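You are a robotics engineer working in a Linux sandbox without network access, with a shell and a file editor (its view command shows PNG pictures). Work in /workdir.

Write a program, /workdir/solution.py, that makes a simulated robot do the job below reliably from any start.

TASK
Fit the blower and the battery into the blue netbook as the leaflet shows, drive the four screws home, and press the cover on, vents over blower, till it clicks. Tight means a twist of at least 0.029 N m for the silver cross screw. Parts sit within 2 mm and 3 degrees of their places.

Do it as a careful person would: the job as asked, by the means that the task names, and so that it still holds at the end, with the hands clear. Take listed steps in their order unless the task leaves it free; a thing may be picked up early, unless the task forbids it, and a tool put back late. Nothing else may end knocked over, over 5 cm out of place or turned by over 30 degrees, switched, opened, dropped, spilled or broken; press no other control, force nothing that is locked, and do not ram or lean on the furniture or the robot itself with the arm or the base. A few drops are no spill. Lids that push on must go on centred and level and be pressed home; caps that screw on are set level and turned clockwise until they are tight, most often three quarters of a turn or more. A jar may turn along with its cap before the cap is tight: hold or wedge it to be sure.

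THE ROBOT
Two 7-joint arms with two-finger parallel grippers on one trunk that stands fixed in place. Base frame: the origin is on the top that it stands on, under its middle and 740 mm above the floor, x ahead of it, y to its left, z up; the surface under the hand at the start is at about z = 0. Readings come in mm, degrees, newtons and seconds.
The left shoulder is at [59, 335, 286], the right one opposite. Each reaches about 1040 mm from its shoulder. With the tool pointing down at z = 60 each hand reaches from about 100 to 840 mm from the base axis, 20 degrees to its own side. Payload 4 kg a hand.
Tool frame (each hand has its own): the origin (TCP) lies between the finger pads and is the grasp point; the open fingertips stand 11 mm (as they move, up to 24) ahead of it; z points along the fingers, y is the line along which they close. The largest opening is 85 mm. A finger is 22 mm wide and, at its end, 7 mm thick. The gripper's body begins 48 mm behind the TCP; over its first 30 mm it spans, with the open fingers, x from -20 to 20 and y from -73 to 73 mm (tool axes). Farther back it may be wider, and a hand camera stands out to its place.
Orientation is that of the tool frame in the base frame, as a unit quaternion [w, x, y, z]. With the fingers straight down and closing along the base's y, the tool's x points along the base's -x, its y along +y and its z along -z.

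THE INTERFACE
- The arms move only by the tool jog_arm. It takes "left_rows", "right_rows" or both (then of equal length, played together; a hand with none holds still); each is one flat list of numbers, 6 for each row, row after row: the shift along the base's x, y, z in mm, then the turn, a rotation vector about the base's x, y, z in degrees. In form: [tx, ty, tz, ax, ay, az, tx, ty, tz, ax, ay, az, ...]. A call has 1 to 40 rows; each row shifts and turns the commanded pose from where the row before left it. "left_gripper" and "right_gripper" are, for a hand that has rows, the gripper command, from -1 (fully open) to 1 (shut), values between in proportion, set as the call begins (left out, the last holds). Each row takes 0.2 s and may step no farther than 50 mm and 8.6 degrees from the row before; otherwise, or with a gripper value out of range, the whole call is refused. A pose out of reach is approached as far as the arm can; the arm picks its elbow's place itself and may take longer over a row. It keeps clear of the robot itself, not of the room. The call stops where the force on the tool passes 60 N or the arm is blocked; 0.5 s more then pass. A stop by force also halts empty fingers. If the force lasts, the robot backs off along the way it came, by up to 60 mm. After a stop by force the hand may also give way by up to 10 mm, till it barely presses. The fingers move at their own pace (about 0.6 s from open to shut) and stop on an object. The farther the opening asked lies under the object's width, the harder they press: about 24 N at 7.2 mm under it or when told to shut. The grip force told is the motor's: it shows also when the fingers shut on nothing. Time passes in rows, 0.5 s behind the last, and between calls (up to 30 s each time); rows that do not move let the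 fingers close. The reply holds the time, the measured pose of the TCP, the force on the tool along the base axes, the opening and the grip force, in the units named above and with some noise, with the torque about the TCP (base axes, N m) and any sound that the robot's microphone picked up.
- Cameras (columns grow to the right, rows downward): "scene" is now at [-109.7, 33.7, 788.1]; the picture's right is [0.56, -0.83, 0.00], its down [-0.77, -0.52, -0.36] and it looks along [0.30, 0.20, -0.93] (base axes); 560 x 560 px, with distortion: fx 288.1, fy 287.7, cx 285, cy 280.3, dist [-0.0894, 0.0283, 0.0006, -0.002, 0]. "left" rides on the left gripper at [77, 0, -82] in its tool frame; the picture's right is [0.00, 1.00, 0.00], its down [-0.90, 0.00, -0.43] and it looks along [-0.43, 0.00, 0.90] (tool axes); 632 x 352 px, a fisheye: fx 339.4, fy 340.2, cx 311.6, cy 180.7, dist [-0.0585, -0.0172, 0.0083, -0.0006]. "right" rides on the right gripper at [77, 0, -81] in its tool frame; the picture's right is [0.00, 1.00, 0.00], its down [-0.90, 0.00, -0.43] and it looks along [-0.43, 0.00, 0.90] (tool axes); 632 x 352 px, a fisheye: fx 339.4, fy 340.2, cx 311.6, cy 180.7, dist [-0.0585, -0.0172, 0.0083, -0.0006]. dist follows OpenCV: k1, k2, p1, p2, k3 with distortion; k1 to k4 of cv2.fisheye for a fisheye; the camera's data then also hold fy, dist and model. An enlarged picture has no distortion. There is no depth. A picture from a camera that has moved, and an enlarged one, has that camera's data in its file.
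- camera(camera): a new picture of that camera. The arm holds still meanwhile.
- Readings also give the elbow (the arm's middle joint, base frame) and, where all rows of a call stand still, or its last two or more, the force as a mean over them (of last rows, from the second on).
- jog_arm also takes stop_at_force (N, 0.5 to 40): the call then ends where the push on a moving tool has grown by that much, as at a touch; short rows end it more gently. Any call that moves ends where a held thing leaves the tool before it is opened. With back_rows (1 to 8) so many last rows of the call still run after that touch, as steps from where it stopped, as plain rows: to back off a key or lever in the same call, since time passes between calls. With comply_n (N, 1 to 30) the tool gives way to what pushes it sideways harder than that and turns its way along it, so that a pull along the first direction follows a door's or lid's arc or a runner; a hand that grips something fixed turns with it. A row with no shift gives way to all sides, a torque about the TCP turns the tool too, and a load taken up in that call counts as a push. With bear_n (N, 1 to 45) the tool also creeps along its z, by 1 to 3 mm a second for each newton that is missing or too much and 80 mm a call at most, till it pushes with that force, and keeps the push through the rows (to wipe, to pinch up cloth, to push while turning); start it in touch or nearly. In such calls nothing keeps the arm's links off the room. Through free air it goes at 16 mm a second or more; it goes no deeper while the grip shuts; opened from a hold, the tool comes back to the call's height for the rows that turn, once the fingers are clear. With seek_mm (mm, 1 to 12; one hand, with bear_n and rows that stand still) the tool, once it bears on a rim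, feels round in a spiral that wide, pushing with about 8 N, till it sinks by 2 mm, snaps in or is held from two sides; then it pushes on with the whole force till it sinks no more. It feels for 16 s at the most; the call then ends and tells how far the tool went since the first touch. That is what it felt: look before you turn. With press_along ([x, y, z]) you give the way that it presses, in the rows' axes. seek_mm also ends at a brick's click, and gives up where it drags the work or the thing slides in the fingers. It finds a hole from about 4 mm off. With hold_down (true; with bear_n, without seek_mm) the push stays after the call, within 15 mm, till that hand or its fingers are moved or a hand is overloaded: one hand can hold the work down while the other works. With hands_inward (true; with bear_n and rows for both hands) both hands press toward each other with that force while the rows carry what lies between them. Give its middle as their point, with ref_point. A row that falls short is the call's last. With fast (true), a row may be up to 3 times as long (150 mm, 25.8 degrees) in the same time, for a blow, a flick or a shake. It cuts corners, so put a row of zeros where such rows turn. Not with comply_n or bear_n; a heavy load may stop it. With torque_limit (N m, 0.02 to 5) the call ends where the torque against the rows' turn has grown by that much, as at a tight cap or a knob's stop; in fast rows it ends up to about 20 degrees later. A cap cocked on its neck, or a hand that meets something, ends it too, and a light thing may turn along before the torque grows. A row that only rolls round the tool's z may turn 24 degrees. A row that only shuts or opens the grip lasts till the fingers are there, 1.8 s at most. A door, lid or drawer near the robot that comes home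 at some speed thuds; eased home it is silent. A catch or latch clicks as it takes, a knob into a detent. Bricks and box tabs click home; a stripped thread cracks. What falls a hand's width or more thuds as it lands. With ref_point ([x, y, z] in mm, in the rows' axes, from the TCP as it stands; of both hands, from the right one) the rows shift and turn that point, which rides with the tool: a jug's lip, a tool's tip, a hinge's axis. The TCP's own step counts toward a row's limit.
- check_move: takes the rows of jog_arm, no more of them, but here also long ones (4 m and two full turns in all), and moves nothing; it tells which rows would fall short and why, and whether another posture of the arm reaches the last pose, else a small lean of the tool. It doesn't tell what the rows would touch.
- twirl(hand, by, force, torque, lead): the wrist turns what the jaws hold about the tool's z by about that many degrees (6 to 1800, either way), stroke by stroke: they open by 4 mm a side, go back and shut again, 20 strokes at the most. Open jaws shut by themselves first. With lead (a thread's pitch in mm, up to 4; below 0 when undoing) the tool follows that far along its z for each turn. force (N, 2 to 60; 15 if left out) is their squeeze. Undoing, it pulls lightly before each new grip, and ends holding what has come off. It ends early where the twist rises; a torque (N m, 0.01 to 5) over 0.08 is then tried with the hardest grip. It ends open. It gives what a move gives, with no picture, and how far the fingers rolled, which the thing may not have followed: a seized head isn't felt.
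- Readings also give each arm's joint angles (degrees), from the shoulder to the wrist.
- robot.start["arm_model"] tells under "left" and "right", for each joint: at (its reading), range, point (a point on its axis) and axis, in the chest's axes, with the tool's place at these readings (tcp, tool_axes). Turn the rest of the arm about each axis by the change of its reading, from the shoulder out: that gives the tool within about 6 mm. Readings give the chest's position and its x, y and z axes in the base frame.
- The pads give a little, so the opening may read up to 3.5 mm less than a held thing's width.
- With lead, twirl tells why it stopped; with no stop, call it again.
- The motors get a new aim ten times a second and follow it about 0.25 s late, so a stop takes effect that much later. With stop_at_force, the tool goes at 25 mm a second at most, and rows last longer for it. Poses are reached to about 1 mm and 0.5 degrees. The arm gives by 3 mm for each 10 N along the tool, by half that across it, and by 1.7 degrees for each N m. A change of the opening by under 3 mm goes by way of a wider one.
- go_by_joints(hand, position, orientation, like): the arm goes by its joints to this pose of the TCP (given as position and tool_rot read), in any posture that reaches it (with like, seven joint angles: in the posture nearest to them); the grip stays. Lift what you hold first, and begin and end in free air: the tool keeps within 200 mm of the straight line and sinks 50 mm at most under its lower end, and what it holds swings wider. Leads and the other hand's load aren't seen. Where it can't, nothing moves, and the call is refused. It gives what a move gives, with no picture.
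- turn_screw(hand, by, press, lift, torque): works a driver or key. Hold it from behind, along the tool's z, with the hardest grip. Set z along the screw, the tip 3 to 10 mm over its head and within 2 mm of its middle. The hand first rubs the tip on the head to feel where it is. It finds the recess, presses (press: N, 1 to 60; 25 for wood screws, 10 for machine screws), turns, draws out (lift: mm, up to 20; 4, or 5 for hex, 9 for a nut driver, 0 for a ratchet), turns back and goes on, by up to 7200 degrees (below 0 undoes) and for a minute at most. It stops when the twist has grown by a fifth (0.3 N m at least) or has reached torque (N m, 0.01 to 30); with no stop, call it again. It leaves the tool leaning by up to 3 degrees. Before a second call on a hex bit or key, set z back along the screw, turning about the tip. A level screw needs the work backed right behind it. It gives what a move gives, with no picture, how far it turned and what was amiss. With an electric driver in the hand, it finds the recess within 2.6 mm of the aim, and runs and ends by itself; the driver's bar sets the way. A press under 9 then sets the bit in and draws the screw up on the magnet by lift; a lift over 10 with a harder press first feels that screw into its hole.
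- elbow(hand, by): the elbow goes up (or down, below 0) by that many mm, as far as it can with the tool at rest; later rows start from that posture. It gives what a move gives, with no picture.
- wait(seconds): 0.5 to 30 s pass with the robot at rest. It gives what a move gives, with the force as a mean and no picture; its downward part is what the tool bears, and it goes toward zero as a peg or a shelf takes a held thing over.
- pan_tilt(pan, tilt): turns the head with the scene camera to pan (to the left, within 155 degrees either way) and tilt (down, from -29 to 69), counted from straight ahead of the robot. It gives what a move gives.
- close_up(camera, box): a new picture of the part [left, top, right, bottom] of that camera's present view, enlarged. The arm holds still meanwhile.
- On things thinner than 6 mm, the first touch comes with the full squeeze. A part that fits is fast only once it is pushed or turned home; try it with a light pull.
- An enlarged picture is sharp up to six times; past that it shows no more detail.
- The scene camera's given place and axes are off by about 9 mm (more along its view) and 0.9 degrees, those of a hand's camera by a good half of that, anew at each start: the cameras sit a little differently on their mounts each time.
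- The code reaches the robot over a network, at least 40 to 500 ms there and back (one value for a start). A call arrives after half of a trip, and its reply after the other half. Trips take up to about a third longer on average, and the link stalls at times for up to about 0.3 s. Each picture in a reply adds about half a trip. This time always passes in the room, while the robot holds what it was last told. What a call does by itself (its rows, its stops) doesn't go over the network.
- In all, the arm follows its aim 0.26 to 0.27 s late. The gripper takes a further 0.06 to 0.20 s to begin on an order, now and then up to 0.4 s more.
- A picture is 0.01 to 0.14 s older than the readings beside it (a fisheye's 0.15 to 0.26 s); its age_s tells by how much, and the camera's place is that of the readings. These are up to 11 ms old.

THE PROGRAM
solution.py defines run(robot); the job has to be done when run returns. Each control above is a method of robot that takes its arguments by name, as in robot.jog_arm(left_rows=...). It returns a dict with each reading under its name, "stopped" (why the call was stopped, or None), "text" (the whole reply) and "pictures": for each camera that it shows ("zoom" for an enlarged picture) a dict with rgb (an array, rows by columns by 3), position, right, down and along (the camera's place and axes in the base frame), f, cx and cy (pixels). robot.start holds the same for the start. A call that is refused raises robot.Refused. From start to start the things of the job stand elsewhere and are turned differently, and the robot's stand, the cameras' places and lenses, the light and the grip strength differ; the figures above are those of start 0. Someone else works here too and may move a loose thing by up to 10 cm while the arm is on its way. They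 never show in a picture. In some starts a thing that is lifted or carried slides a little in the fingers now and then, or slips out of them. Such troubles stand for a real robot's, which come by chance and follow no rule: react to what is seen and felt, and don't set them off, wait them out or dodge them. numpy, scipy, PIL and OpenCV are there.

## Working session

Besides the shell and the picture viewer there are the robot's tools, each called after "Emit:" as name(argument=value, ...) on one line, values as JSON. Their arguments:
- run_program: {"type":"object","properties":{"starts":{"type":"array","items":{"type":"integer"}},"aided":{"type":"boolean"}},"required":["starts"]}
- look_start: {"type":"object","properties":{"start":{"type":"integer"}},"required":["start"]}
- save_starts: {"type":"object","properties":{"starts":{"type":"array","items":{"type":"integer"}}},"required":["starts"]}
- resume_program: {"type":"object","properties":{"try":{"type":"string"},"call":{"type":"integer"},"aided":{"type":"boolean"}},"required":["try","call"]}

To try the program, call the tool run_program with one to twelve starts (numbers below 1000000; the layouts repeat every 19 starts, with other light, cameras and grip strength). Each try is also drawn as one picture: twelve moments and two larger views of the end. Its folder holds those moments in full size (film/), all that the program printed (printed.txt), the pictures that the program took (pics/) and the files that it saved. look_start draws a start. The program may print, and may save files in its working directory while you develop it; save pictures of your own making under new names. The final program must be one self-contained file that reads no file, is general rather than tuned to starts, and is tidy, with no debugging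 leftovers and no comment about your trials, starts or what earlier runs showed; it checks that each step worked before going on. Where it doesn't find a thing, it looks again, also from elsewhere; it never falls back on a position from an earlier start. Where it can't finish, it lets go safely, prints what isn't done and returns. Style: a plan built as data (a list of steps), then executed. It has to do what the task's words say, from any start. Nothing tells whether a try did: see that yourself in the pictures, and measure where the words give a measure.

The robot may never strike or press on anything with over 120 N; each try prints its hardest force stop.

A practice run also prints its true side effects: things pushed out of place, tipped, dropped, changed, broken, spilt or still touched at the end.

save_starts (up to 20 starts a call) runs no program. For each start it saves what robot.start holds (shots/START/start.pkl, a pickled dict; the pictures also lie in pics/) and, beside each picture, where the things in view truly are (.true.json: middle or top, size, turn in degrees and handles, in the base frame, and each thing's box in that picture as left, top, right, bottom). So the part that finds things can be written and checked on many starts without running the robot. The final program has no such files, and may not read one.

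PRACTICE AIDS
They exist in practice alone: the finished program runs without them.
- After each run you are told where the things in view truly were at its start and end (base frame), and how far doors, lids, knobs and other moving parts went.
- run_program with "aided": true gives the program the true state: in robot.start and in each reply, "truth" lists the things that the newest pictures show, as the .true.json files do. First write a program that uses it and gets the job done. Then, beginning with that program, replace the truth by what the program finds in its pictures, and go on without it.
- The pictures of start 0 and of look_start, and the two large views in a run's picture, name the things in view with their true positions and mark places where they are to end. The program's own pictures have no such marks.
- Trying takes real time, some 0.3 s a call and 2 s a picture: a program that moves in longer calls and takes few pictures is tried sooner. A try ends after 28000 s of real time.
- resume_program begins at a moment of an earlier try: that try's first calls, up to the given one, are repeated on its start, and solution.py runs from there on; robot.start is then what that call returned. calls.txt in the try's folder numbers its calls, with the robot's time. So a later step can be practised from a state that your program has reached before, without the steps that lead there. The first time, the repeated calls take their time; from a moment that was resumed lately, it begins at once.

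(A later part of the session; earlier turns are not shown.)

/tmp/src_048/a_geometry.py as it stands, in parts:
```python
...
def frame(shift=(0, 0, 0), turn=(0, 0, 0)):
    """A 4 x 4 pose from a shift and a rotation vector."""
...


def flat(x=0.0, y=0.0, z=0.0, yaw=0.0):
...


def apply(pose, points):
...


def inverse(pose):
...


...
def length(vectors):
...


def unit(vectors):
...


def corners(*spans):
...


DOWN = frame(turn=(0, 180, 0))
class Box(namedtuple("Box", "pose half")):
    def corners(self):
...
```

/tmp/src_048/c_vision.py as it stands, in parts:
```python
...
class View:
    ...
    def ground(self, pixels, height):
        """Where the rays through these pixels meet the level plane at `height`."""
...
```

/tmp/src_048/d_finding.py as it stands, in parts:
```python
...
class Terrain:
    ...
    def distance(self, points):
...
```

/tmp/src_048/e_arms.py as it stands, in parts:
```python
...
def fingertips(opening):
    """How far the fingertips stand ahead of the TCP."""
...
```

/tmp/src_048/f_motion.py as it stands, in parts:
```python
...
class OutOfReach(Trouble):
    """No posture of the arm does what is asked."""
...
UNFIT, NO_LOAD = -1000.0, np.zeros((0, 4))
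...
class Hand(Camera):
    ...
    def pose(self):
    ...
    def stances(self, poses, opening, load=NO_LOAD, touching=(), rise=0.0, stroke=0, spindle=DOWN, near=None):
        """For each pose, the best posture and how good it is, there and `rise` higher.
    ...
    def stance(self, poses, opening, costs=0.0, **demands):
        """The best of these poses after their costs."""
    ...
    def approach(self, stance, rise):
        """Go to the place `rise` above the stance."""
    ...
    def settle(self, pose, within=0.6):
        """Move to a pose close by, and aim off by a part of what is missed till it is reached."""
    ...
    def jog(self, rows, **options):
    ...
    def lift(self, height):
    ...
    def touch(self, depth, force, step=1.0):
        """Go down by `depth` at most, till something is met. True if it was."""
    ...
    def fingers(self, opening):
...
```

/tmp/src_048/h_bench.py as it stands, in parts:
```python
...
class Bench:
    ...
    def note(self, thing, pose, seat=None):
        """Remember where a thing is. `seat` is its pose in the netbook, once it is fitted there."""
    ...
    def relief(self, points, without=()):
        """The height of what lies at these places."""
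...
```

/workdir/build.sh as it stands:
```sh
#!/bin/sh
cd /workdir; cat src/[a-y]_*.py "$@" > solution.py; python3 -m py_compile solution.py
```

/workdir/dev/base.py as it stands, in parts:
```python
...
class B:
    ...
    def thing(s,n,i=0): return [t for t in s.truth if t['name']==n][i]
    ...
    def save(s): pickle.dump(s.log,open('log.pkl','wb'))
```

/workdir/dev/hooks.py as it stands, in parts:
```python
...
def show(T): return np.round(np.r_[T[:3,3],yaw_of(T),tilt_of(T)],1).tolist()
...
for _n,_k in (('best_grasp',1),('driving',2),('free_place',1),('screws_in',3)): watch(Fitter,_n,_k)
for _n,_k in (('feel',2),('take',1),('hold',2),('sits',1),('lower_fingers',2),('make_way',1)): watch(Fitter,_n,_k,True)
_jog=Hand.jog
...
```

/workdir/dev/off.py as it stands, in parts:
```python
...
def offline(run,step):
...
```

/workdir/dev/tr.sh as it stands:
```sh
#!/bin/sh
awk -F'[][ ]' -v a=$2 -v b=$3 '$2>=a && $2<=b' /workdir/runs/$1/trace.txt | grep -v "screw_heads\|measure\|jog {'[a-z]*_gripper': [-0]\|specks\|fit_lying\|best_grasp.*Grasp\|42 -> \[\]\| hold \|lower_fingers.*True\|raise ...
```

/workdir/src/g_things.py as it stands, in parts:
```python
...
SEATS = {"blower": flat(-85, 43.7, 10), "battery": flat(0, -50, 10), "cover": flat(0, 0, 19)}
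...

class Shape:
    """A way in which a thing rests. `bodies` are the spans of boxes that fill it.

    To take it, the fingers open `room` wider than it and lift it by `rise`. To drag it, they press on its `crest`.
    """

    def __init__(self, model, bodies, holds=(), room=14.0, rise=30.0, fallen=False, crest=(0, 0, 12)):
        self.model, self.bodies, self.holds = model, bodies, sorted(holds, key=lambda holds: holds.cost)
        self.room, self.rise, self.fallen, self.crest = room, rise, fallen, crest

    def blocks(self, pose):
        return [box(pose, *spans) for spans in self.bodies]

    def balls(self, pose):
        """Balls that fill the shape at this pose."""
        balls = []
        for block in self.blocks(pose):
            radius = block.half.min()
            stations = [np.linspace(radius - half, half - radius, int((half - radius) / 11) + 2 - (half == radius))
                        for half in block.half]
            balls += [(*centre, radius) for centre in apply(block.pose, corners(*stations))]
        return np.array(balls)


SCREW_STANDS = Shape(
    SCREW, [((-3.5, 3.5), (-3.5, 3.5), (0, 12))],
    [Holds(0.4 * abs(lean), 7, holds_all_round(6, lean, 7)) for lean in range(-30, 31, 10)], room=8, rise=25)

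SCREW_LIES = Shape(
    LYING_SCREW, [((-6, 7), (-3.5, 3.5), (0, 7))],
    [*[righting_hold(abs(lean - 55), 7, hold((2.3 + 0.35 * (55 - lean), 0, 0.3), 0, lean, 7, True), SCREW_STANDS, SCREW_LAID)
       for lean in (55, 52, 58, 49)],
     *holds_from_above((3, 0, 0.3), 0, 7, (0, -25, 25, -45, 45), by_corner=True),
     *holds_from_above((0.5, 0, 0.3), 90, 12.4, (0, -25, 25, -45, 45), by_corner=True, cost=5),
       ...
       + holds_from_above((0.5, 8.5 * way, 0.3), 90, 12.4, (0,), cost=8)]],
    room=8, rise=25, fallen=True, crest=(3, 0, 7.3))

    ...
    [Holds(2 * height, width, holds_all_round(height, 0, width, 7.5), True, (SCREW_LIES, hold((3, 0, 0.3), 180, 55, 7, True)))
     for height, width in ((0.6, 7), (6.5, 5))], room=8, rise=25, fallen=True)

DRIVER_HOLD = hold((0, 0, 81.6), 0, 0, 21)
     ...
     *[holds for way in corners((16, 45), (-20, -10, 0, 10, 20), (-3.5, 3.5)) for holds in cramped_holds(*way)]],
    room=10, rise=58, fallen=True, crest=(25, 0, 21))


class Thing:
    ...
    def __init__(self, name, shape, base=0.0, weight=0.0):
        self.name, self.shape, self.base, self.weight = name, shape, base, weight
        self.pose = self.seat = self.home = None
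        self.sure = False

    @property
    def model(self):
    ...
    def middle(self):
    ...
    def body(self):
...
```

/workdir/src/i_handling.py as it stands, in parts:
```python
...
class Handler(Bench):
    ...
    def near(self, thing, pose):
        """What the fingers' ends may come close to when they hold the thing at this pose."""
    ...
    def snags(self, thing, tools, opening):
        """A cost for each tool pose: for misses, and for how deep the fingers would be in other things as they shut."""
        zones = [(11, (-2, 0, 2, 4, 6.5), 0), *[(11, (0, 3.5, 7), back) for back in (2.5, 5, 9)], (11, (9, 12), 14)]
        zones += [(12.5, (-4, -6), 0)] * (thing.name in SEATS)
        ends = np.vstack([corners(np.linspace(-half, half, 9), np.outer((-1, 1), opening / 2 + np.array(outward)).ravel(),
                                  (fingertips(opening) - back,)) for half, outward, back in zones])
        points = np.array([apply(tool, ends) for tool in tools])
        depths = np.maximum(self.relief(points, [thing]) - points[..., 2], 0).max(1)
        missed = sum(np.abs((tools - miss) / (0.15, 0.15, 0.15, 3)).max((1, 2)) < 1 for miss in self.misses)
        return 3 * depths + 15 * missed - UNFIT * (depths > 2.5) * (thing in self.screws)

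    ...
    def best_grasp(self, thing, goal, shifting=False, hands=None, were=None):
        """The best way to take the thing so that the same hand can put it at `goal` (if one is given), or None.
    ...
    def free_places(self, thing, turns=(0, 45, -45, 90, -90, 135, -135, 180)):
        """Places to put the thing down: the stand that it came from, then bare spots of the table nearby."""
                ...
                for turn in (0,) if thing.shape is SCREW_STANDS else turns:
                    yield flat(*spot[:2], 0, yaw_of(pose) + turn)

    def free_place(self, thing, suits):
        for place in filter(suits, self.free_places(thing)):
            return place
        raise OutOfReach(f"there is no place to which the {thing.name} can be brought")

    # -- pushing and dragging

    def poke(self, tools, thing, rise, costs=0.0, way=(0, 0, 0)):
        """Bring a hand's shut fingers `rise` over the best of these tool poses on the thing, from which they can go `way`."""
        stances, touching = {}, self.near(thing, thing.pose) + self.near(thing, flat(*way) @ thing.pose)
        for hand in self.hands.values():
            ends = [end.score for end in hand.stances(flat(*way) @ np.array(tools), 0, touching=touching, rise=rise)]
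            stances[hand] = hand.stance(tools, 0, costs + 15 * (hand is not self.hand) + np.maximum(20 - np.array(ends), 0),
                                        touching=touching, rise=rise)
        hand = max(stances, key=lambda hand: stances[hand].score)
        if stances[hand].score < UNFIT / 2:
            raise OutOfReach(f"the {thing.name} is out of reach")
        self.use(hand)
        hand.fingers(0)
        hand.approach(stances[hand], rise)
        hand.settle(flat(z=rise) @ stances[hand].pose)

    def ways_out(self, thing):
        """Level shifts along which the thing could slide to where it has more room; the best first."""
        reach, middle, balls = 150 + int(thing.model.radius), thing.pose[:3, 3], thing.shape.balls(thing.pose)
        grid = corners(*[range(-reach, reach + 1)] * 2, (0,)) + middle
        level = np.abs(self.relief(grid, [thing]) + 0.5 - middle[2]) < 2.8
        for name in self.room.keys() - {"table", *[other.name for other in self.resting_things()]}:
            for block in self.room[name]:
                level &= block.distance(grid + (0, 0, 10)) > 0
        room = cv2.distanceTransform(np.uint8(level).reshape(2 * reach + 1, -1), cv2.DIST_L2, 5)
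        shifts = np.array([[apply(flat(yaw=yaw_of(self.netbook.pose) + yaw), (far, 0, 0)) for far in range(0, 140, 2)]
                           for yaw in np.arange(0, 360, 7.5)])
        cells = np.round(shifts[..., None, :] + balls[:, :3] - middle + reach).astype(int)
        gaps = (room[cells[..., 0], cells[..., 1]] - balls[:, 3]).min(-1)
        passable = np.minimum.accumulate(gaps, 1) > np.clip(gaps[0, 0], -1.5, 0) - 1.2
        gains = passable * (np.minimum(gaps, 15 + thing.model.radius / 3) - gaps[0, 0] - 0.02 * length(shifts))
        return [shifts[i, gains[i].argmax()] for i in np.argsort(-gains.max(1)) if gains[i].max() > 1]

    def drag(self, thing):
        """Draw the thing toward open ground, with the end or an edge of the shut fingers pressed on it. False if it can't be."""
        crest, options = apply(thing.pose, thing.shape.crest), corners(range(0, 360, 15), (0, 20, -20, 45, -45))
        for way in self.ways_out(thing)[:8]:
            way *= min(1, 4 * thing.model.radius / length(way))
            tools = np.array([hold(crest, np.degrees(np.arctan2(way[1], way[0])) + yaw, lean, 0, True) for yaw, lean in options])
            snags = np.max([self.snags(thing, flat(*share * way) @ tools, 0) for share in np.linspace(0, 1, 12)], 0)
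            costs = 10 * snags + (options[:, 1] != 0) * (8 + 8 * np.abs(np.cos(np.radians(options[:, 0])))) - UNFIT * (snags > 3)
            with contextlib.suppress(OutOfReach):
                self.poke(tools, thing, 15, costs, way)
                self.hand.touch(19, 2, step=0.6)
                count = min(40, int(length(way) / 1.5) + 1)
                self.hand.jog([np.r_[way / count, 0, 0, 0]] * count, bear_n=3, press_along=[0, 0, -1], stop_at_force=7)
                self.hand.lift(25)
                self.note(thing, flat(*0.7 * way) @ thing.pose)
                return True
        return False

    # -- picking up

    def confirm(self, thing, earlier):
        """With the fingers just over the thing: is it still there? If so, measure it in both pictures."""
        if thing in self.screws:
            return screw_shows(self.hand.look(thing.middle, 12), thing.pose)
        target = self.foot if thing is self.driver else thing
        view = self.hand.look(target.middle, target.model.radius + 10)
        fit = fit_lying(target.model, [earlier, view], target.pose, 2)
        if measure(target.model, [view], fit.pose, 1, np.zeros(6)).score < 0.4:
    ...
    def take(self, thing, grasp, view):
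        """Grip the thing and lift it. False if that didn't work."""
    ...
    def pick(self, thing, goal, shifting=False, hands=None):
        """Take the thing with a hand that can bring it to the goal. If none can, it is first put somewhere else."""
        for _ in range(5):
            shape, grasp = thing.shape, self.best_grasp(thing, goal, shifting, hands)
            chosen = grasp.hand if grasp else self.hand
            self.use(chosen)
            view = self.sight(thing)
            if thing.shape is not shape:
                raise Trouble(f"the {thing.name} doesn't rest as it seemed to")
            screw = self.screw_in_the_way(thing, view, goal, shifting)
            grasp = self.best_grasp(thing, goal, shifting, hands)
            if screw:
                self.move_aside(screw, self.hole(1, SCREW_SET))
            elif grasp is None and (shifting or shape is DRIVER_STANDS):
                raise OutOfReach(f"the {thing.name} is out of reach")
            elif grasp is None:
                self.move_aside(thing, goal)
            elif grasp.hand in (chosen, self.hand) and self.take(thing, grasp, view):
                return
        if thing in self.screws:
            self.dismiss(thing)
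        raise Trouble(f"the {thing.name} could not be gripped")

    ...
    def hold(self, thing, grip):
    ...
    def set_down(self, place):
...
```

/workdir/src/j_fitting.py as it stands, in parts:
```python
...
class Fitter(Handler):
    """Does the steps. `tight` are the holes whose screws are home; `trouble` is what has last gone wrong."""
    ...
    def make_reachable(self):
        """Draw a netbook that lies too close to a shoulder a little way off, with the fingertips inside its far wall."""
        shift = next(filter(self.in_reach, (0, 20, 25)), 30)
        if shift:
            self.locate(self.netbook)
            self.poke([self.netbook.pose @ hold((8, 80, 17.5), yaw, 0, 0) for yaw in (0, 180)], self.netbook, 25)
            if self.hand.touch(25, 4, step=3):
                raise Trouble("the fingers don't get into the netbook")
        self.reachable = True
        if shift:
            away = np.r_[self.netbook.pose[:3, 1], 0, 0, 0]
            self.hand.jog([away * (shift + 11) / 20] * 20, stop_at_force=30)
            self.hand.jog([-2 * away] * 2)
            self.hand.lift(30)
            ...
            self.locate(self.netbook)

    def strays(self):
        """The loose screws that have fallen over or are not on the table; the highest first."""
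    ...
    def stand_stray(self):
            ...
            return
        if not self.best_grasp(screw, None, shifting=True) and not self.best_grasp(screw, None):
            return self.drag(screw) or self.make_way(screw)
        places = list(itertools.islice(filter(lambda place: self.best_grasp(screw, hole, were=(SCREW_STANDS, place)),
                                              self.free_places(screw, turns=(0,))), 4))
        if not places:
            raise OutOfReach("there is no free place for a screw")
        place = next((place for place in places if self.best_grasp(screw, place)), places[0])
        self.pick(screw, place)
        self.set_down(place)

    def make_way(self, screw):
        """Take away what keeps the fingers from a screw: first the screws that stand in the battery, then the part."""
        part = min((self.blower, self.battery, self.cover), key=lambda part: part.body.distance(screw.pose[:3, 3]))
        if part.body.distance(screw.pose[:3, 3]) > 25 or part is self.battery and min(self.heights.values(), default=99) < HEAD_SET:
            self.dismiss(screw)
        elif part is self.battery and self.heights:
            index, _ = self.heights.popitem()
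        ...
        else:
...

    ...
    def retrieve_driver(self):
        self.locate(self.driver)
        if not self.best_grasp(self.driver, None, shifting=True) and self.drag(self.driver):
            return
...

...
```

```bash
cd /workdir/dev; cat > t2.py <<'E'
from off import *
f=offline('048_start135',29); th=f.driver
reach=220; middle=th.pose[:3,3]
grid = corners(*[range(-reach, reach + 1)] * 2, (0,)) + middle
im=np.full((len(grid),3),255,np.uint8)
im[~(np.abs(f.relief(grid, [th]) + 0.5 - middle[2]) < 2.8)]=(0,0,255)
for name,c in (('leaflets',(200,200,0)),('clutter',(255,0,0)),('walls',(0,0,0))):
    for b in f.room[name]: im[b.distance(grid+(0,0,10))<=0]=c
for b in th.shape.balls(th.pose): im[length(grid[:,:2]-b[:2])<b[3]]=(0,160,0)
Image.fromarray(im.reshape(2*reach+1,-1,3)[::-1,::-1]).save('/tmp/a.png')
E
python3 t2.py
```

```text
(no output)
```

View /tmp/a.png

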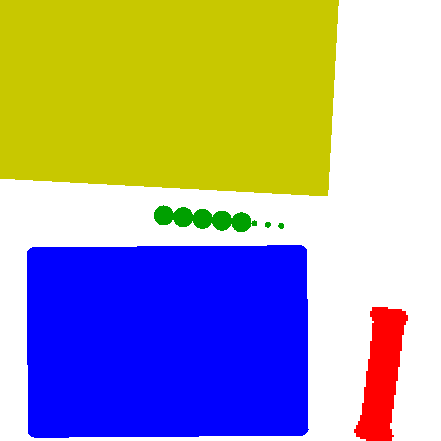

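```bash
cd /workdir; python3 - <<'E'
p='/workdir/src/i_handling.py'; s=open(p).read()
s=s.replace("150 + int(thing.model.radius)","210 + int(thing.model.radius)").replace("for far in range(0, 140, 2)","for far in range(0, 200, 2)")
s=s.replace('''            ends = [end.score for end in hand.stances(flat(*way) @ np.array(tools), 0, touching=touching, rise=rise)]
            stances[hand] = hand.stance(tools, 0, costs + 15 * (hand is not self.hand) + np.maximum(20 - np.array(ends), 0),
                                        touching=touching, rise=rise)
''','''            later = np.min([[stance.score for stance in hand.stances(flat(*shift) @ np.array(tools), 0, touching=touching)]
                            for shift in np.linspace(way, 0, int(length(way) / 50) + 1, endpoint=False)], 0)
            stances[hand] = hand.stance(tools, 0, costs + 15 * (hand is not self.hand) + np.maximum(20 - later, 0),
                                        touching=touching, rise=rise)
''')
s=s.replace("costs=0.0, way=(0, 0, 0)):","costs=0.0, way=np.zeros(3)):")
open(p,'w').write(s)
E
cd dev; python3 t1.py; cat > r.py <<'E'
RESUME=('048_start131',7); LIMIT=4
E
cd ..; grep -q "'drag'" dev/hooks.py || sed -i "s/('make_way',1))/('make_way',1),('drag',1))/" dev/hooks.py; ./build.sh dev/hooks.py dev/r.py
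```

```text
048_start135 [ 53.86 120.59   0.   174.5    0.  ] 0.8241398334503174
[[-20.0, 3.0], [171.0, -22.0], [-3.0, 2.0], [1.0, 1.0], [0.0, 2.0], [1.0, 2.0], [-0.0, 2.0], [1.0, 2.0]]
{'right': (array([ 29. , 123. ,  45.4,  37.5,   0. ]), 26), 'left': (array([ 29. , 123. ,  45.4,  37.5,   0. ]), 10)} [-19.83   2.61   0.  ]
1.5685069561004639
048_start131 [-112.19  -45.46   10.    -68.41    0.  ] 0.5424251556396484
[[0.0, 40.0], [6.0, 44.0], [12.0, 44.0], [3.0, 2.0], [4.0, 1.0], [4.0, 2.0], [2.0, 3.0], [3.0, 3.0]]
{'right': (array([-111.7,  -48.3,   44. ,   -0. ,   20. ]), 21), 'left': (array([-110.6,  -48.5,   44. ,  -30. ,   20. ]), 0)} [ 0.   27.57  0.  ]
1.230888843536377
048_start139 [ 70.72 -12.64  10.   100.45   0.  ] 0.49741554260253906
[[38.0, -0.0], [40.0, -5.0], [7.0, 4.0], [28.0, 4.0], [4.0, 4.0], [5.0, 4.0], [7.0, 3.0], [12.0, 3.0]]
{'right': (array([ 70.2, -10.3,  44. ,  90. ,  20. ]), 21), 'left': (array([ 70.2, -10.3,  44. , -90. ,  20. ]), 3)} [27.57 -0.    0.  ]
1.2580020427703857
```

Emit:
resume_program(try="048_start131", call=151, aided=true)

```text
start 131: the program ran to its end; ended at 371 s after 34 calls; force stops 0; side effects: none; picture: runs/049_start131/film.png
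truly, at the start (base frame, mm): netbook blower middle [382.0, -161.0, 4.0], turned 108.0 degrees; flat netbook battery middle [290.0, 42.0, 17.0], turned 0.0 degrees; silver cross screw middle [121.0, -11.0, 6.0], turned -66.0 degrees; silver cross screw middle [144.0, -78.0, 6.0], turned -15.0 degrees; silver cross screw middle [283.0, -131.0, 6.0], turned 136.0 degrees; silver cross screw middle [123.0, 216.0, 6.0], turned 19.0 degrees; blue netbook cover middle [179.0, 594.0, 23.0], turned 75.0 degrees; green cross screwdriver middle [333.0, -49.0, 70.0], turned -70.0 degrees; screwdriver foot middle [332.0, -49.0, 20.0], turned -70.0 degrees; battery rest middle [290.0, 35.0, 6.0], turned 0.0 degrees; leaflet middle [534.0, 178.0, 133.0], turned -88.0 degrees; screw rail middle [200.0, -85.0, 9.0], turned -90.0 degrees; blue netbook middle [285.0, 250.0, 13.0], turned -90.0 degrees; new case fan middle [220.0, -250.0, 5.0], turned -90.0 degrees; cover rest middle [148.0, 553.0, 10.0], turned 63.0 degrees
truly, at the end (base frame, mm): netbook blower middle [328.0, 336.0, 14.0], turned -89.0 degrees; flat netbook battery middle [241.0, 251.0, 15.0], turned -90.0 degrees; silver cross screw middle [121.0, -11.0, 6.0], turned -66.0 degrees; silver cross screw middle [144.0, -78.0, 6.0], turned -15.0 degrees; silver cross screw middle [283.0, -131.0, 6.0], turned 136.0 degrees; silver cross screw middle [248.0, 362.0, 13.0], turned 7.0 degrees; blue netbook cover middle [179.0, 594.0, 23.0], turned 75.0 degrees; blue netbook middle [285.0, 250.0, 13.0], turned -90.0 degrees; battery rest middle [290.0, 35.0, 6.0], turned 0.0 degrees; leaflet middle [534.0, 178.0, 133.0], turned -88.0 degrees; green cross screwdriver middle [333.0, -49.0, 70.0], turned -70.0 degrees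; screwdriver foot middle [332.0, -49.0, 20.0], turned -70.0 degrees; screw rail middle [200.0, -85.0, 9.0], turned -90.0 degrees
```

```bash
cd /workdir; dev/tr.sh 049_start131 0 100 220; cd dev; python3 calls.py 049_start131 1 40
```

```text
[0 p0 t0] STEP 0 stand stray screws on the table | [('ST', 122.6, -10.7, 0.0), ('ST', 145.2, -78.8, 0.0), ('ST', 282.5, -130.5, 0.0), ('LI', 238.5, 362.7, 10.0)] {}
[3 p1 t299]   screws_in p0 [238.5, 362.7, 10] 16 -> [[LIES [238.2, 362.6, 10, -133.8, 0]]]
[3 p1 t299]   best_grasp screw 5 -> None
[3 p1 t299]   best_grasp screw 5 -> None
[4 p1 t303]   jog {'right_gripper': 1.0} [229.6, 329.1, 77, 75, 155] open 0.0 [0.2, 0.3, 0.1] [0.01, 0.01, -0.02] 
[7 p1 t315]   jog {'bear_n': 3, 'press_along': [0, 0, -1], 'stop_at_force': 7} [255.7, 359.8, 40.3, 89.9, 160] open 0.0 [1, -0.6, 0.1] [0.01, 0.07, 0] stopped in row 15 (right hand): the force on the tool change
[8 p1 t316]   drag screw 5 -> True
[8 p1 t316] STEP 1 stand stray screws on the table | [('ST', 122.6, -10.7, 0.0), ('ST', 145.2, -78.8, 0.0), ('ST', 282.5, -130.5, 0.0), ('LI', 257.5, 362.6, 10.0)] {}
[11 p2 t319]   screws_in p1 [257.5, 362.6, 10] 16 -> [[LIES [240.4, 362.7, 10, -125.6, 0]]]
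[11 p2 t319]   best_grasp screw 5 -> None
[11 p2 t319]   best_grasp screw 5 -> None
[12 p2 t323]   jog {'right_gripper': 1.0} [257.8, 301.6, 90.4, 89.9, 170.3] open 0.0 [0.7, 0.6, -0.2] [0.01, 0, -0.01] 
[16 p2 t337]   jog {'bear_n': 3, 'press_along': [0, 0, -1], 'stop_at_force': 7} [266.9, 361.4, 36.2, 90.1, 160] open 0.0 [-1.5, -0.9, 3.1] [0, 0.02, 0.01] 
[17 p2 t338]   drag screw 5 -> True
[17 p2 t338] STEP 2 stand stray screws on the table | [('ST', 122.6, -10.7, 0.0), ('ST', 145.2, -78.8, 0.0), ('ST', 282.5, -130.5, 0.0), ('LI', 259.7, 362.8, 10.0)] {}
[20 p3 t341]   screws_in p2 [259.7, 362.8, 10] 16 -> []
[23 p4 t345]   screws_in p3 [259.7, 362.8, 10] 16 -> [[LIES [245, 359.4, 10, -92.8, 0]]]
[23 p4 t345]   best_grasp screw 5 -> None
[23 p4 t345]   best_grasp screw 5 -> None
[24 p4 t348]   jog {'right_gripper': 1.0} [260.6, 345.6, 83.7, 90.1, 169.9] open 0.0 [0.8, -0.2, 0.7] [0.04, -0.01, 0.02] 
[27 p4 t362]   jog {'bear_n': 3, 'press_along': [0, 0, -1], 'stop_at_force': 7} [270.1, 361.6, 35.9, 97.5, 159.8] open 0.0 [-1.2, -0.6, 3.3] [0.01, 0.05, 0] 
[28 p4 t363]   drag screw 5 -> True
[28 p4 t363] STEP 3 stand stray screws on the table | [('ST', 122.6, -10.7, 0.0), ('ST', 145.2, -78.8, 0.0), ('ST', 282.5, -130.5, 0.0), ('LI', 264.1, 361.9, 10.0)] {}
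[31 p5 t366]   screws_in p4 [264.1, 361.9, 10] 16 -> [[LIES [247.3, 362.1, 10, -70.8, 0]]]
[31 p5 t366]   best_grasp screw 5 -> None
[31 p5 t366]   best_grasp screw 5 -> None
[31 p5 t366]   best_grasp screw 5 -> None
[31 p5 t366]   best_grasp screw 5 -> None
[31 p5 t366]   best_grasp screw 5 -> None
[34 p6 t371]   screws_in p5 [247.3, 362.1, 10] 16 -> [[LIES [247.2, 362.3, 10, -69.2, 0]]]
[34 p6 t371]   best_grasp screw 5 -> None
[34 p6 t371]   best_grasp screw 5 -> None
[34 p6 t371] TROUBLE OutOfReach('the screw 5 is out of reach') at move_aside < pick < stand_stray
[34 p6 t371] HALT
[34 p6 t371] END wall 189 cpu 11 MB 302 {'go_by_joints': (13, 11), 'wait': (6, 3), 'close_up': (6, 6), 'jog_arm': (9, 28)}
1 r go [230.1, 329.1, 77.2] -> [229.8, 329.2, 76.8] [75, 48, -1, 83, 2, 24, -2] [-0.4, 0.1, -0.4] 9.8 
2 r wait -> [229.7, 329.2, 77.1] [75, 48, 0, 83, 2, 24, -2] [0.1, 0.1, -0.1] 9.8 
4 r jog [0.0, 0.0, 0.0, 0.0, 0.0, 0.0]{'right_gripper': 1.0} -> [229.6, 329.1, 77.0] [75, 48, 0, 83, 2, 24, -2] [0.2, 0.3, 0.1] 0.0 
5 r go [236.1, 361.0, 59.0] -> [236.3, 361.2, 58.7] [73, 56, -1, 67, -9, 38, 23] [-0.7, -0.3, 0.4] 0.0 
6 r jog [0.0, 0.0, -19.0, 0.0, 0.0, 0.0]{'stop_at_force': 2} -> [236.8, 360.9, 43.6] [72, 57, -1, 68, -9, 36, 23] [-0.1, 0.7, 1.1] 0.0 stopped in row 29 (right hand): the force on the t
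7 r jog [27.6, 0.0, 0.0, 0.0, 0.0, 0.0]{'bear_n': 3, 'press_along': [0, 0, -1], 'stop_at_force': 7} -> [255.7, 359.8, 40.3] [70, 58, -2, 66, -9, 37, 25] [1.0, -0.6, 0.1] 0.0 stopped in row 15 (right hand): the force on the t
8 r go [255.7, 359.8, 65.3] -> [255.8, 359.4, 64.9] [70, 56, -2, 66, -8, 40, 24] [-0.6, 0.0, 0.8] 0.0 
9 r go [258.0, 301.7, 89.8] -> [258.4, 302.0, 90.4] [71, 52, 0, 65, -4, 53, 21] [1.0, 0.6, 0.9] 0.0 
10 r wait -> [257.8, 301.7, 90.4] [71, 52, 0, 65, -4, 53, 21] [-0.5, 0.1, -0.5] 0.0 
12 r jog [0.0, 0.0, 0.0, 0.0, 0.0, 0.0]{'right_gripper': 1.0} -> [257.8, 301.6, 90.4] [71, 52, 0, 65, -4, 53, 21] [0.7, 0.6, -0.2] 0.0 
13 r go [238.7, 360.9, 59.0] -> [239.0, 360.9, 57.8] [73, 56, -1, 67, -8, 38, 23] [-0.4, -0.2, -0.5] 0.0 
14 r go [238.7, 360.9, 59.0] -> [239.0, 361.0, 59.3] [73, 56, -1, 67, -8, 38, 23] [-1.0, 0.4, -0.4] 0.0 
15 r jog [0.0, 0.0, -19.0, 0.0, 0.0, 0.0]{'stop_at_force': 2} -> [238.7, 361.1, 43.0] [72, 57, -1, 67, -8, 36, 23] [-0.3, -0.1, 2.0] 0.0 stopped in row 30 (right hand): the force on the t
16 r jog [27.6, 0.0, 0.0, 0.0, 0.0, 0.0]{'bear_n': 3, 'press_along': [0, 0, -1], 'stop_at_force': 7} -> [266.9, 361.4, 36.2] [70, 59, -2, 65, -8, 37, 25] [-1.5, -0.9, 3.1] 0.0 
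17 r go [266.9, 361.4, 61.2] -> [267.0, 361.5, 60.5] [70, 57, -2, 64, -8, 40, 24] [-0.7, 0.0, 0.5] 0.0 
18 r go [260.3, 301.8, 89.8] -> [260.3, 302.5, 90.1] [70, 52, -1, 65, -4, 52, 21] [0.0, 0.1, 0.4] 0.0 
19 r wait -> [260.0, 302.2, 89.4] [70, 53, -1, 65, -4, 53, 21] [0.1, -0.1, 0.2] 0.0 
21 r go [260.3, 345.8, 84.0] -> [260.7, 345.7, 83.6] [72, 59, 0, 52, -3, 59, 20] [-0.3, -0.2, 0.8] 0.0 
22 r wait -> [260.6, 345.6, 83.8] [72, 59, 0, 52, -3, 59, 20] [-0.1, -0.1, -0.5] 0.0 
24 r jog [0.0, 0.0, 0.0, 0.0, 0.0, 0.0]{'right_gripper': 1.0} -> [260.6, 345.6, 83.7] [72, 59, 0, 52, -3, 59, 20] [0.8, -0.2, 0.7] 0.0 
25 r go [244.8, 357.0, 59.0] -> [244.8, 356.7, 59.6] [70, 56, -1, 66, -12, 40, 34] [0.4, -0.3, -0.3] 0.0 
26 r jog [0.0, 0.0, -19.0, 0.0, 0.0, 0.0]{'stop_at_force': 2} -> [244.7, 357.5, 43.0] [70, 58, -2, 66, -12, 38, 34] [0.0, 0.1, 1.2] 0.0 stopped in row 31 (right hand): the force on the t
27 r jog [27.3, 3.6, 0.0, 0.0, 0.0, 0.0]{'bear_n': 3, 'press_along': [0, 0, -1], 'stop_at_force': 7} -> [270.1, 361.6, 35.9] [68, 60, -3, 63, -11, 40, 36] [-1.2, -0.6, 3.3] 0.0 
28 r go [270.1, 361.6, 60.9] -> [270.5, 361.7, 60.6] [68, 58, -2, 62, -11, 43, 36] [-0.1, 1.1, -0.3] 0.0 
29 r go [264.7, 301.0, 89.8] -> [264.5, 300.8, 90.1] [71, 52, 1, 65, -5, 53, 22] [0.3, 0.8, -0.6] 0.0 
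30 r wait -> [264.6, 301.1, 89.9] [71, 53, 1, 65, -5, 53, 23] [-0.4, 0.1, -0.3] 0.0 
32 r go [247.8, 301.2, 89.8] -> [248.3, 301.0, 89.6] [73, 52, 1, 67, -5, 52, 21] [-0.7, 0.6, -0.3] 0.0 
33 r wait -> [248.1, 301.3, 89.4] [73, 52, 1, 67, -5, 52, 21] [0.4, 0.3, -0.2] 0.0 
```

```bash
cd /workdir; python3 - <<'E'
p='/workdir/src/g_things.py'; s=open(p).read()
s=s.replace('''class Shape:
''','''def finger_points(opening, inward=0.0):
    """Points on the ends of both fingers, in tool axes. The fingers are about to shut by `inward`."""
    zones = [(11, (0, 2, 4, 6.5), 0), *[(11, (0, 3.5, 7), back) for back in (2.5, 5, 9)], (11, (9, 12), 14),
             (11 + 1.5 * (inward > 2), -np.linspace(0, inward, 4), 0)]
    return np.vstack([corners(np.linspace(-half, half, 9), np.outer((-1, 1), opening / 2 + np.array(outward)).ravel(),
                              (fingertips(opening) - back,)) for half, outward, back in zones])


def blade(yaw, lean, roll, opening):
    """A tool pose with the middle of one finger's lowest edge at the origin. The roll raises the other finger."""
    tool = flat(yaw=yaw) @ DOWN @ frame(turn=(roll, 0, 0)) @ frame(turn=(0, lean, 0))
    ends = apply(tool, corners((0, -11, 11), np.multiply((-1, 1), opening / 2 + 3.5), (fingertips(opening),)))
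    return flat(*-ends[ends[:, 2].round(2).argmin()]) @ tool


# Tool poses, each with its cost, that push a thing along x. They are aimed at the point `at` in the thing's axes.
Pushers = namedtuple("Pushers", "at opening poses costs")


def screw_pushers(at):
    """The corner of one finger, which gets into narrow places."""
    options = corners(range(0, 360, 90), (0, 20, -20, 45, -45), (15, -15), (0, 2, -2, 4, -4))
    return Pushers(at, 70, np.array([flat(0, aside) @ blade(*turns, 70) for *turns, aside in options]),
                   np.abs(options) @ (0, 0.05, 0, 1.5) + 3 * (options[:, 0] % 180 == 0))


class Shape:
''')
s=s.replace(" To drag it, they press on its `crest`.","")
s=s.replace("crest=(0, 0, 12)):","pushers=None):").replace("self.fallen, self.crest = room, rise, fallen, crest","self.fallen, self.pushers = room, rise, fallen, pushers")
s=s.replace("crest=(3, 0, 7.3))","pushers=screw_pushers((2, 0, 0)))")
s=s.replace("crest=(25, 0, 21))","\n    pushers=Pushers((25, 0, 0), 0, np.array([hold((0, 0, 0), yaw, 0, 0) for yaw in range(0, 360, 15)]), 0))".replace("\n    pushers","pushers"))
s=s.replace("room=10, rise=58, fallen=True, pushers","room=10, rise=58, fallen=True,\n    pushers")
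s=s.replace("for lean in range(-30, 31, 10)], room=8, rise=25)","for lean in range(-30, 31, 10)],\n    room=8, rise=25, pushers=screw_pushers((0, 0, 0)))")
s=s.replace("(6.5, 5))], room=8, rise=25, fallen=True)","(6.5, 5))],\n    room=8, rise=25, fallen=True, pushers=SCREW_STANDS.pushers)")
s=s.replace("        self.sure = False\n","        self.sure, self.pushes = False, 0\n")
open(p,'w').write(s)

p='/workdir/src/i_handling.py'; s=open(p).read()
a=s.index('        zones = [(11'); b=s.index('        points = np.array([apply(tool, ends)')
s=s[:a]+"        ends = finger_points(opening, 6 if thing.name in SEATS else 2)\n"+s[b:]
a=s.index('    def poke('); b=s.index('    def ways_out(')
s=s[:a]+'''    def poke(self, tools, thing, rise, costs=0.0, opening=0, way=np.zeros(3)):
        """Bring a hand `rise` over the best of these tool poses at the thing, from which it can go on by `way`."""
        stances, touching = {}, self.near(thing, thing.pose) + self.near(thing, flat(*way) @ thing.pose)
        for hand in self.hands.values():
            later = np.min([[stance.score for stance in hand.stances(flat(*shift) @ tools, opening, touching=touching)]
                            for shift in np.linspace(way, 0, int(length(way) / 50) + 1, endpoint=False)], 0)
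            stances[hand] = hand.stance(tools, opening, costs + 15 * (hand is not self.hand) + np.maximum(-later, 0),
                                        touching=touching, rise=rise)
        hand = max(stances, key=lambda hand: stances[hand].score)
        if stances[hand].score < UNFIT / 2:
            raise OutOfReach(f"the {thing.name} is out of reach")
        self.use(hand)
        hand.fingers(opening)
        hand.approach(stances[hand], rise)
        hand.settle(flat(z=rise) @ stances[hand].pose)

'''+s[b:]
a=s.index('    def drag('); b=s.index('    # -- picking up\n')
s=s[:a]+'''    def push_starts(self, thing, way):
        """Tool poses, each with its cost, from which the fingers can follow the way, low enough to take the thing along.

        They start behind the thing where there is room, and else on top of it.
        """
        at, opening, poses, costs = thing.shape.pushers
        start = flat(*apply(thing.pose, at), np.degrees(np.arctan2(way[1], way[0])))
        stations = np.r_[-15:0:2.5, np.linspace(0, length(way), 6)]
        tools = np.array([start @ flat(station) @ poses for station in stations])
        points = finger_points(opening) @ tools[..., :3, :3].swapaxes(-1, -2) + tools[..., None, :3, 3]
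        lifts = np.maximum.accumulate((self.relief(points, [thing]) - points[..., 2]).max(-1)[::-1])[::-1]
        middle, tall = thing.body.pose[2, 3], 2 * thing.body.half[2]
        over = thing.body.distance(points * (1, 1, 0) + (0, 0, middle)) < 0.3
        heights = np.maximum(lifts, (over * (middle + tall / 2 - points[..., 2])).max(-1))
        costs = costs + 8 * heights - 0.3 * stations[:, None] - UNFIT * ((lifts > tall - 1.5) | (stations[:, None] > 0))
        tools[..., 2, 3] += heights
        best = np.argsort(costs, None)[:120]
        return tools.reshape(-1, 4, 4)[best], costs.ravel()[best]

    def push_out(self, thing):
        """Push a thing that has been dropped in a cramped place a little toward open ground. False if it can't be."""
        for way in self.ways_out(thing)[:4] if thing.shape.pushers and thing.pushes < 12 else ():
            way *= min(1, 3 * thing.model.radius / length(way))
            tools, costs = self.push_starts(thing, way)
            with contextlib.suppress(OutOfReach):
                self.poke(tools, thing, 20, costs, thing.shape.pushers.opening, way)
                hand, thing.pushes = self.hand, thing.pushes + 1
                behind = tools[length(tools[:, :3, 3] + (0, 0, 20) - hand.pose[:3, 3]).argmin()]
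                hand.touch(24, 2, step=0.6)
                way = way + unit(way) * 8
                count = min(40, int(length(way) / 1.5))
                hand.jog([np.r_[way / count, 0, 0, 0]] * count, bear_n=2, press_along=[0, 0, -1], stop_at_force=6)
                hand.lift(25)
                self.note(thing, flat(*0.45 * way) @ thing.pose)
                return True
        return False

'''+s[b:]
s=s.replace('''                behind = tools[length(tools[:, :3, 3] + (0, 0, 20) - hand.pose[:3, 3]).argmin()]
''','')
s=s.replace("    # -- pushing and dragging","    # -- pushing")
s=s.replace('''            elif grasp.hand in (chosen, self.hand) and self.take(thing, grasp, view):
                return
''','''            elif grasp.hand in (chosen, self.hand) and self.take(thing, grasp, view):
                return
            elif attempt == 2 and shape.fallen:
                self.push_out(thing)
''').replace('''        for _ in range(5):
            shape, grasp =''','''        for attempt in range(5):
            shape, grasp =''')
open(p,'w').write(s)

p='/workdir/src/j_fitting.py'; s=open(p).read()
a=s.index('        if not self.best_grasp(screw, None, shifting=True) and not'); b=s.index('    def make_way(')
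s=s[:a]+'''        places = list(itertools.islice(filter(lambda place: self.best_grasp(screw, hole, were=(SCREW_STANDS, place)),
                                              self.free_places(screw, turns=(0,))), 4))
        if not places:
            raise OutOfReach("there is no free place for a screw")
        handy = [place for place in places if self.best_grasp(screw, place)]
        if not handy and self.push_out(screw):
            return
        if not handy and not self.best_grasp(screw, None, shifting=True):
            return self.make_way(screw)
        place, *_ = handy or places
        self.pick(screw, place)
        self.set_down(place)

'''+s[b:]
s=s.replace("self.drag(self.driver)","self.push_out(self.driver)")
s=s.replace("self.poke([self.netbook.pose @ hold((8, 80, 17.5), yaw, 0, 0) for yaw in (0, 180)], self.netbook, 25)","self.poke([self.netbook.pose @ hold((8, 80, 17.5), yaw, 0, 0) for yaw in (0, 180)], self.netbook, 25)")
open(p,'w').write(s)
E
sed -i "s/('drag',1)/('push_out',1)/" dev/hooks.py
cd dev; cat > t1.py <<'E'
from off import *
import sys
def plan_push(f,th):
    class Stop(Exception): pass
    def use(hand): raise Stop
    out=[]
    def poke(tools,thing,rise,costs,opening,way,_p=Fitter.poke):
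        try: _p(f,tools,thing,rise,costs,opening,way)
        except Stop:
            L=sys.exc_info()[2].tb_next.tb_frame.f_locals
            s=L['stances'][L['hand']]; N=inverse(f.netbook.pose)
            P=apply(N@s.pose,finger_points(opening)); low=P[P[:,2]<P[:,2].min()+0.01].mean(0)
            out.append((L['hand'].side,low.round(1),show(N@s.pose@inverse(DOWN))[3:].round(),round(s.score),(way@f.netbook.pose[:3,:3]).round())); raise
    f.use=use; f.poke=poke
    try: f.push_out(th)
    except Stop: pass
    return out[0] if out else None
if __name__=='__main__':
  for run,st in (('048_start135',29),('048_start131',7),('048_start139',15)):
    f=offline(run,st)
    th=f.driver if f.driver.shape.fallen else f.strays()[0]
    t=time.time(); print(run,show(inverse(f.netbook.pose)@th.pose),plan_push(f,th),time.time()-t)
E
python3 t1.py
```

```text
048_start135 [ 53.86 120.59   0.   174.5    0.  ] ('right', array([ 29., 123.,  20.]), array([37.,  0.]), -135, array([-20.,   3.,   0.])) 1.3684296607971191
048_start131 [-112.19  -45.46   10.    -68.41    0.  ] ('right', array([-107.5,  -44.4,   16.1]), array([-5., 25.]), -37, array([ 0., 21.,  0.])) 1.8792505264282227
048_start139 [ 70.72 -12.64  10.   100.45   0.  ] ('right', array([63.3, -6.7, 10. ]), array([85., 25.]), 2, array([21., -0.,  0.])) 1.8521759510040283
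```

```bash
cd /workdir; python3 - <<'E'
p='/workdir/src/g_things.py'; s=open(p).read()
s=s.replace("LYING_SCREW, [((-6, 7), (-3.5, 3.5), (0, 7))],","LYING_SCREW, [((-0.5, 6.5), (-3.5, 3.5), (0, 7)), ((-6, 0), (-2, 2), (0.3, 4.3))],")
s=s.replace("screw_pushers((2, 0, 0))","screw_pushers((3, 0, 0))")
s=s.replace("(0, 0.05, 0, 1.5) + 3 * (options[:, 0] % 180 == 0))","(0, 0.05, 0, 1.5))")
open(p,'w').write(s)
p='/workdir/src/i_handling.py'; s=open(p).read()
a=s.index('    def push_starts('); b=s.index('    def push_out(')
s=s[:a]+'''    def push_starts(self, thing, way):
        """Tool poses, each with its cost, from which the fingers can follow the way, low enough to take the thing along.

        They start behind the thing where there is room, and else on top of it.
        """
        at, opening, poses, costs = thing.shape.pushers
        start = flat(*apply(thing.pose, at), np.degrees(np.arctan2(way[1], way[0])))
        stations = np.r_[-15:5:2, np.linspace(5, length(way), 4)]
        tools = np.array([start @ flat(station) @ poses for station in stations])
        points = finger_points(opening) @ tools[..., :3, :3].swapaxes(-1, -2) + tools[..., None, :3, 3]
        past_others = np.maximum.accumulate((self.relief(points, [thing]) - points[..., 2]).max(-1)[::-1])[::-1]
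        past_thing = 0
        for *middle, height, radius in thing.shape.balls(thing.pose):
            bulge = np.sqrt(np.maximum(radius ** 2 - length(points[..., :2] - middle) ** 2, 0))
            past_thing = np.maximum(past_thing, ((bulge > 0) * (height + bulge - points[..., 2])).max(-1))
        heights, crest = np.maximum(past_others, past_thing), past_thing.max(0)
        costs = (costs - 6 * (crest - heights) + 5 * (crest.max() - crest) - 0.3 * stations[:, None]
                 - UNFIT * ((past_others > crest - 1) | (stations[:, None] > 0)))
        tools[..., 2, 3] += heights
        best = np.argsort(costs, None)[:120]
        return tools.reshape(-1, 4, 4)[best], costs.ravel()[best]

'''+s[b:]
open(p,'w').write(s)
E
cd dev; python3 t1.py; python3 - <<'E'
from v import *
print(SCREW_LIES.balls(flat()), SCREW_STANDS.balls(flat()))
E
```

```text
048_start135 [ 53.86 120.59   0.   174.5    0.  ] ('right', array([ 30. , 122.9,  19.9]), array([37.,  0.]), 25, array([-20.,   3.,   0.])) 1.3172330856323242
048_start131 [-112.19  -45.46   10.    -68.41    0.  ] ('right', array([-109.1,  -52.1,   15.3]), array([ 5., 25.]), 24, array([ 0., 21.,  0.])) 2.0098795890808105
048_start139 [ 70.72 -12.64  10.   100.45   0.  ] ('right', array([64.1, -7.7, 10. ]), array([85., 25.]), 47, array([21., -0.,  0.])) 2.018803119659424
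[[ 3.   0.   3.5  3.5]
 [-4.   0.   2.3  2. ]
 [-2.   0.   2.3  2. ]] [[0.  0.  3.5 3.5]
 [0.  0.  8.5 3.5]]
```

```bash
cd /workdir; ./build.sh dev/hooks.py dev/r.py
```

```text
(no output)
```

Emit:
resume_program(try="048_start131", call=151, aided=true)

```text
start 131: the program ran to its end; ended at 382 s after 39 calls; force stops 0; side effects: none; picture: runs/050_start131/film.png
truly, at the start (base frame, mm): netbook blower middle [382.0, -161.0, 4.0], turned 108.0 degrees; flat netbook battery middle [290.0, 42.0, 17.0], turned 0.0 degrees; silver cross screw middle [121.0, -11.0, 6.0], turned -66.0 degrees; silver cross screw middle [144.0, -78.0, 6.0], turned -15.0 degrees; silver cross screw middle [283.0, -131.0, 6.0], turned 136.0 degrees; silver cross screw middle [123.0, 216.0, 6.0], turned 19.0 degrees; blue netbook cover middle [179.0, 594.0, 23.0], turned 75.0 degrees; green cross screwdriver middle [333.0, -49.0, 70.0], turned -70.0 degrees; screwdriver foot middle [332.0, -49.0, 20.0], turned -70.0 degrees; battery rest middle [290.0, 35.0, 6.0], turned 0.0 degrees; leaflet middle [534.0, 178.0, 133.0], turned -88.0 degrees; screw rail middle [200.0, -85.0, 9.0], turned -90.0 degrees; blue netbook middle [285.0, 250.0, 13.0], turned -90.0 degrees; new case fan middle [220.0, -250.0, 5.0], turned -90.0 degrees; cover rest middle [148.0, 553.0, 10.0], turned 63.0 degrees
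truly, at the end (base frame, mm): netbook blower middle [328.0, 336.0, 14.0], turned -89.0 degrees; flat netbook battery middle [241.0, 250.0, 15.0], turned -90.0 degrees; silver cross screw middle [281.0, 379.0, 13.0], turned 153.0 degrees; blue netbook cover middle [179.0, 594.0, 23.0], turned 75.0 degrees; blue netbook middle [285.0, 250.0, 13.0], turned -90.0 degrees; leaflet middle [534.0, 178.0, 133.0], turned -88.0 degrees; battery rest middle [290.0, 35.0, 6.0], turned 0.0 degrees; green cross screwdriver middle [333.0, -49.0, 70.0], turned -70.0 degrees; screwdriver foot middle [332.0, -49.0, 20.0], turned -70.0 degrees; screw rail middle [200.0, -85.0, 9.0], turned -90.0 degrees
```

```bash
cd /workdir; dev/tr.sh 050_start131 0 200 220
```

```text
[0 p0 t0] STEP 0 stand stray screws on the table | [('ST', 122.6, -10.7, 0.0), ('ST', 145.2, -78.8, 0.0), ('ST', 282.5, -130.5, 0.0), ('LI', 238.5, 362.7, 10.0)] {}
[3 p1 t299]   screws_in p0 [238.5, 362.7, 10] 16 -> [[LIES [238, 362.6, 10, -134.6, 0]]]
[3 p1 t299]   best_grasp screw 5 -> None
[3 p1 t299]   best_grasp screw 5 -> None
[3 p1 t299]   best_grasp screw 5 -> None
[3 p1 t299]   best_grasp screw 5 -> None
[8 p1 t319]   jog {'bear_n': 2, 'press_along': [0, 0, -1], 'stop_at_force': 6} [296, 365.5, 40.6, 95.5, 155.4] open 70.1 [0.5, 0, 0.7] [-0.02, 0, 0.03] 
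[9 p1 t321]   push_out screw 5 -> True
[9 p1 t321] STEP 1 stand stray screws on the table | [('ST', 122.6, -10.7, 0.0), ('ST', 145.2, -78.8, 0.0), ('ST', 282.5, -130.5, 0.0), ('LI', 250.9, 362.6, 10.0)] {}
[12 p2 t324]   screws_in p1 [250.9, 362.6, 10] 16 -> [[LIES [241.9, 361.4, 10, -126, 0]]]
[12 p2 t324]   best_grasp screw 5 -> None
[12 p2 t324]   best_grasp screw 5 -> None
[12 p2 t324]   best_grasp screw 5 -> None
[12 p2 t324]   best_grasp screw 5 -> None
[16 p2 t344]   jog {'bear_n': 2, 'press_along': [0, 0, -1], 'stop_at_force': 6} [295.8, 363.5, 39.7, 95.5, 155.1] open 70.1 [0.1, -0.2, -0.2] [0.02, -0.03, 0.01] 
[17 p2 t345]   push_out screw 5 -> True
[17 p2 t345] STEP 2 stand stray screws on the table | [('ST', 122.6, -10.7, 0.0), ('ST', 145.2, -78.8, 0.0), ('ST', 282.5, -130.5, 0.0), ('LI', 254.8, 361.4, 10.0)] {}
[20 p3 t348]   screws_in p2 [254.8, 361.4, 10] 16 -> [[LIES [269, 363.5, 10, -69.7, 0]]]
[23 p4 t353]   screws_in p3 [269, 363.5, 10] 16 -> [[LIES [268.9, 363.4, 10, -70.7, 0]]]
[31 p4 t369]   jog {'right_gripper': 1.0} [274.7, 348, 38.7, 109.5, 128.3] open 0.0 [-1, 0.1, -0.5] [-0.03, 0, -0.01] 
[33 p4 t371]   take screw 5 -> False
[37 p5 t378]   screws_in p4 [268.9, 363.4, 10] 16 -> [[LIES [281.2, 379.3, 10, 92.5, 0]]]
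[37 p5 t378]   best_grasp screw 5 -> None
[37 p5 t378]   best_grasp screw 5 -> None
[37 p5 t378] TROUBLE OutOfReach('the screw 5 is out of reach') at move_aside < pick < stand_stray
[39 p5 t382] HALT
[39 p5 t382] END wall 60 cpu 12 MB 397 {'go_by_joints': (17, 13), 'wait': (5, 3), 'close_up': (5, 5), 'jog_arm': (12, 27)}
```

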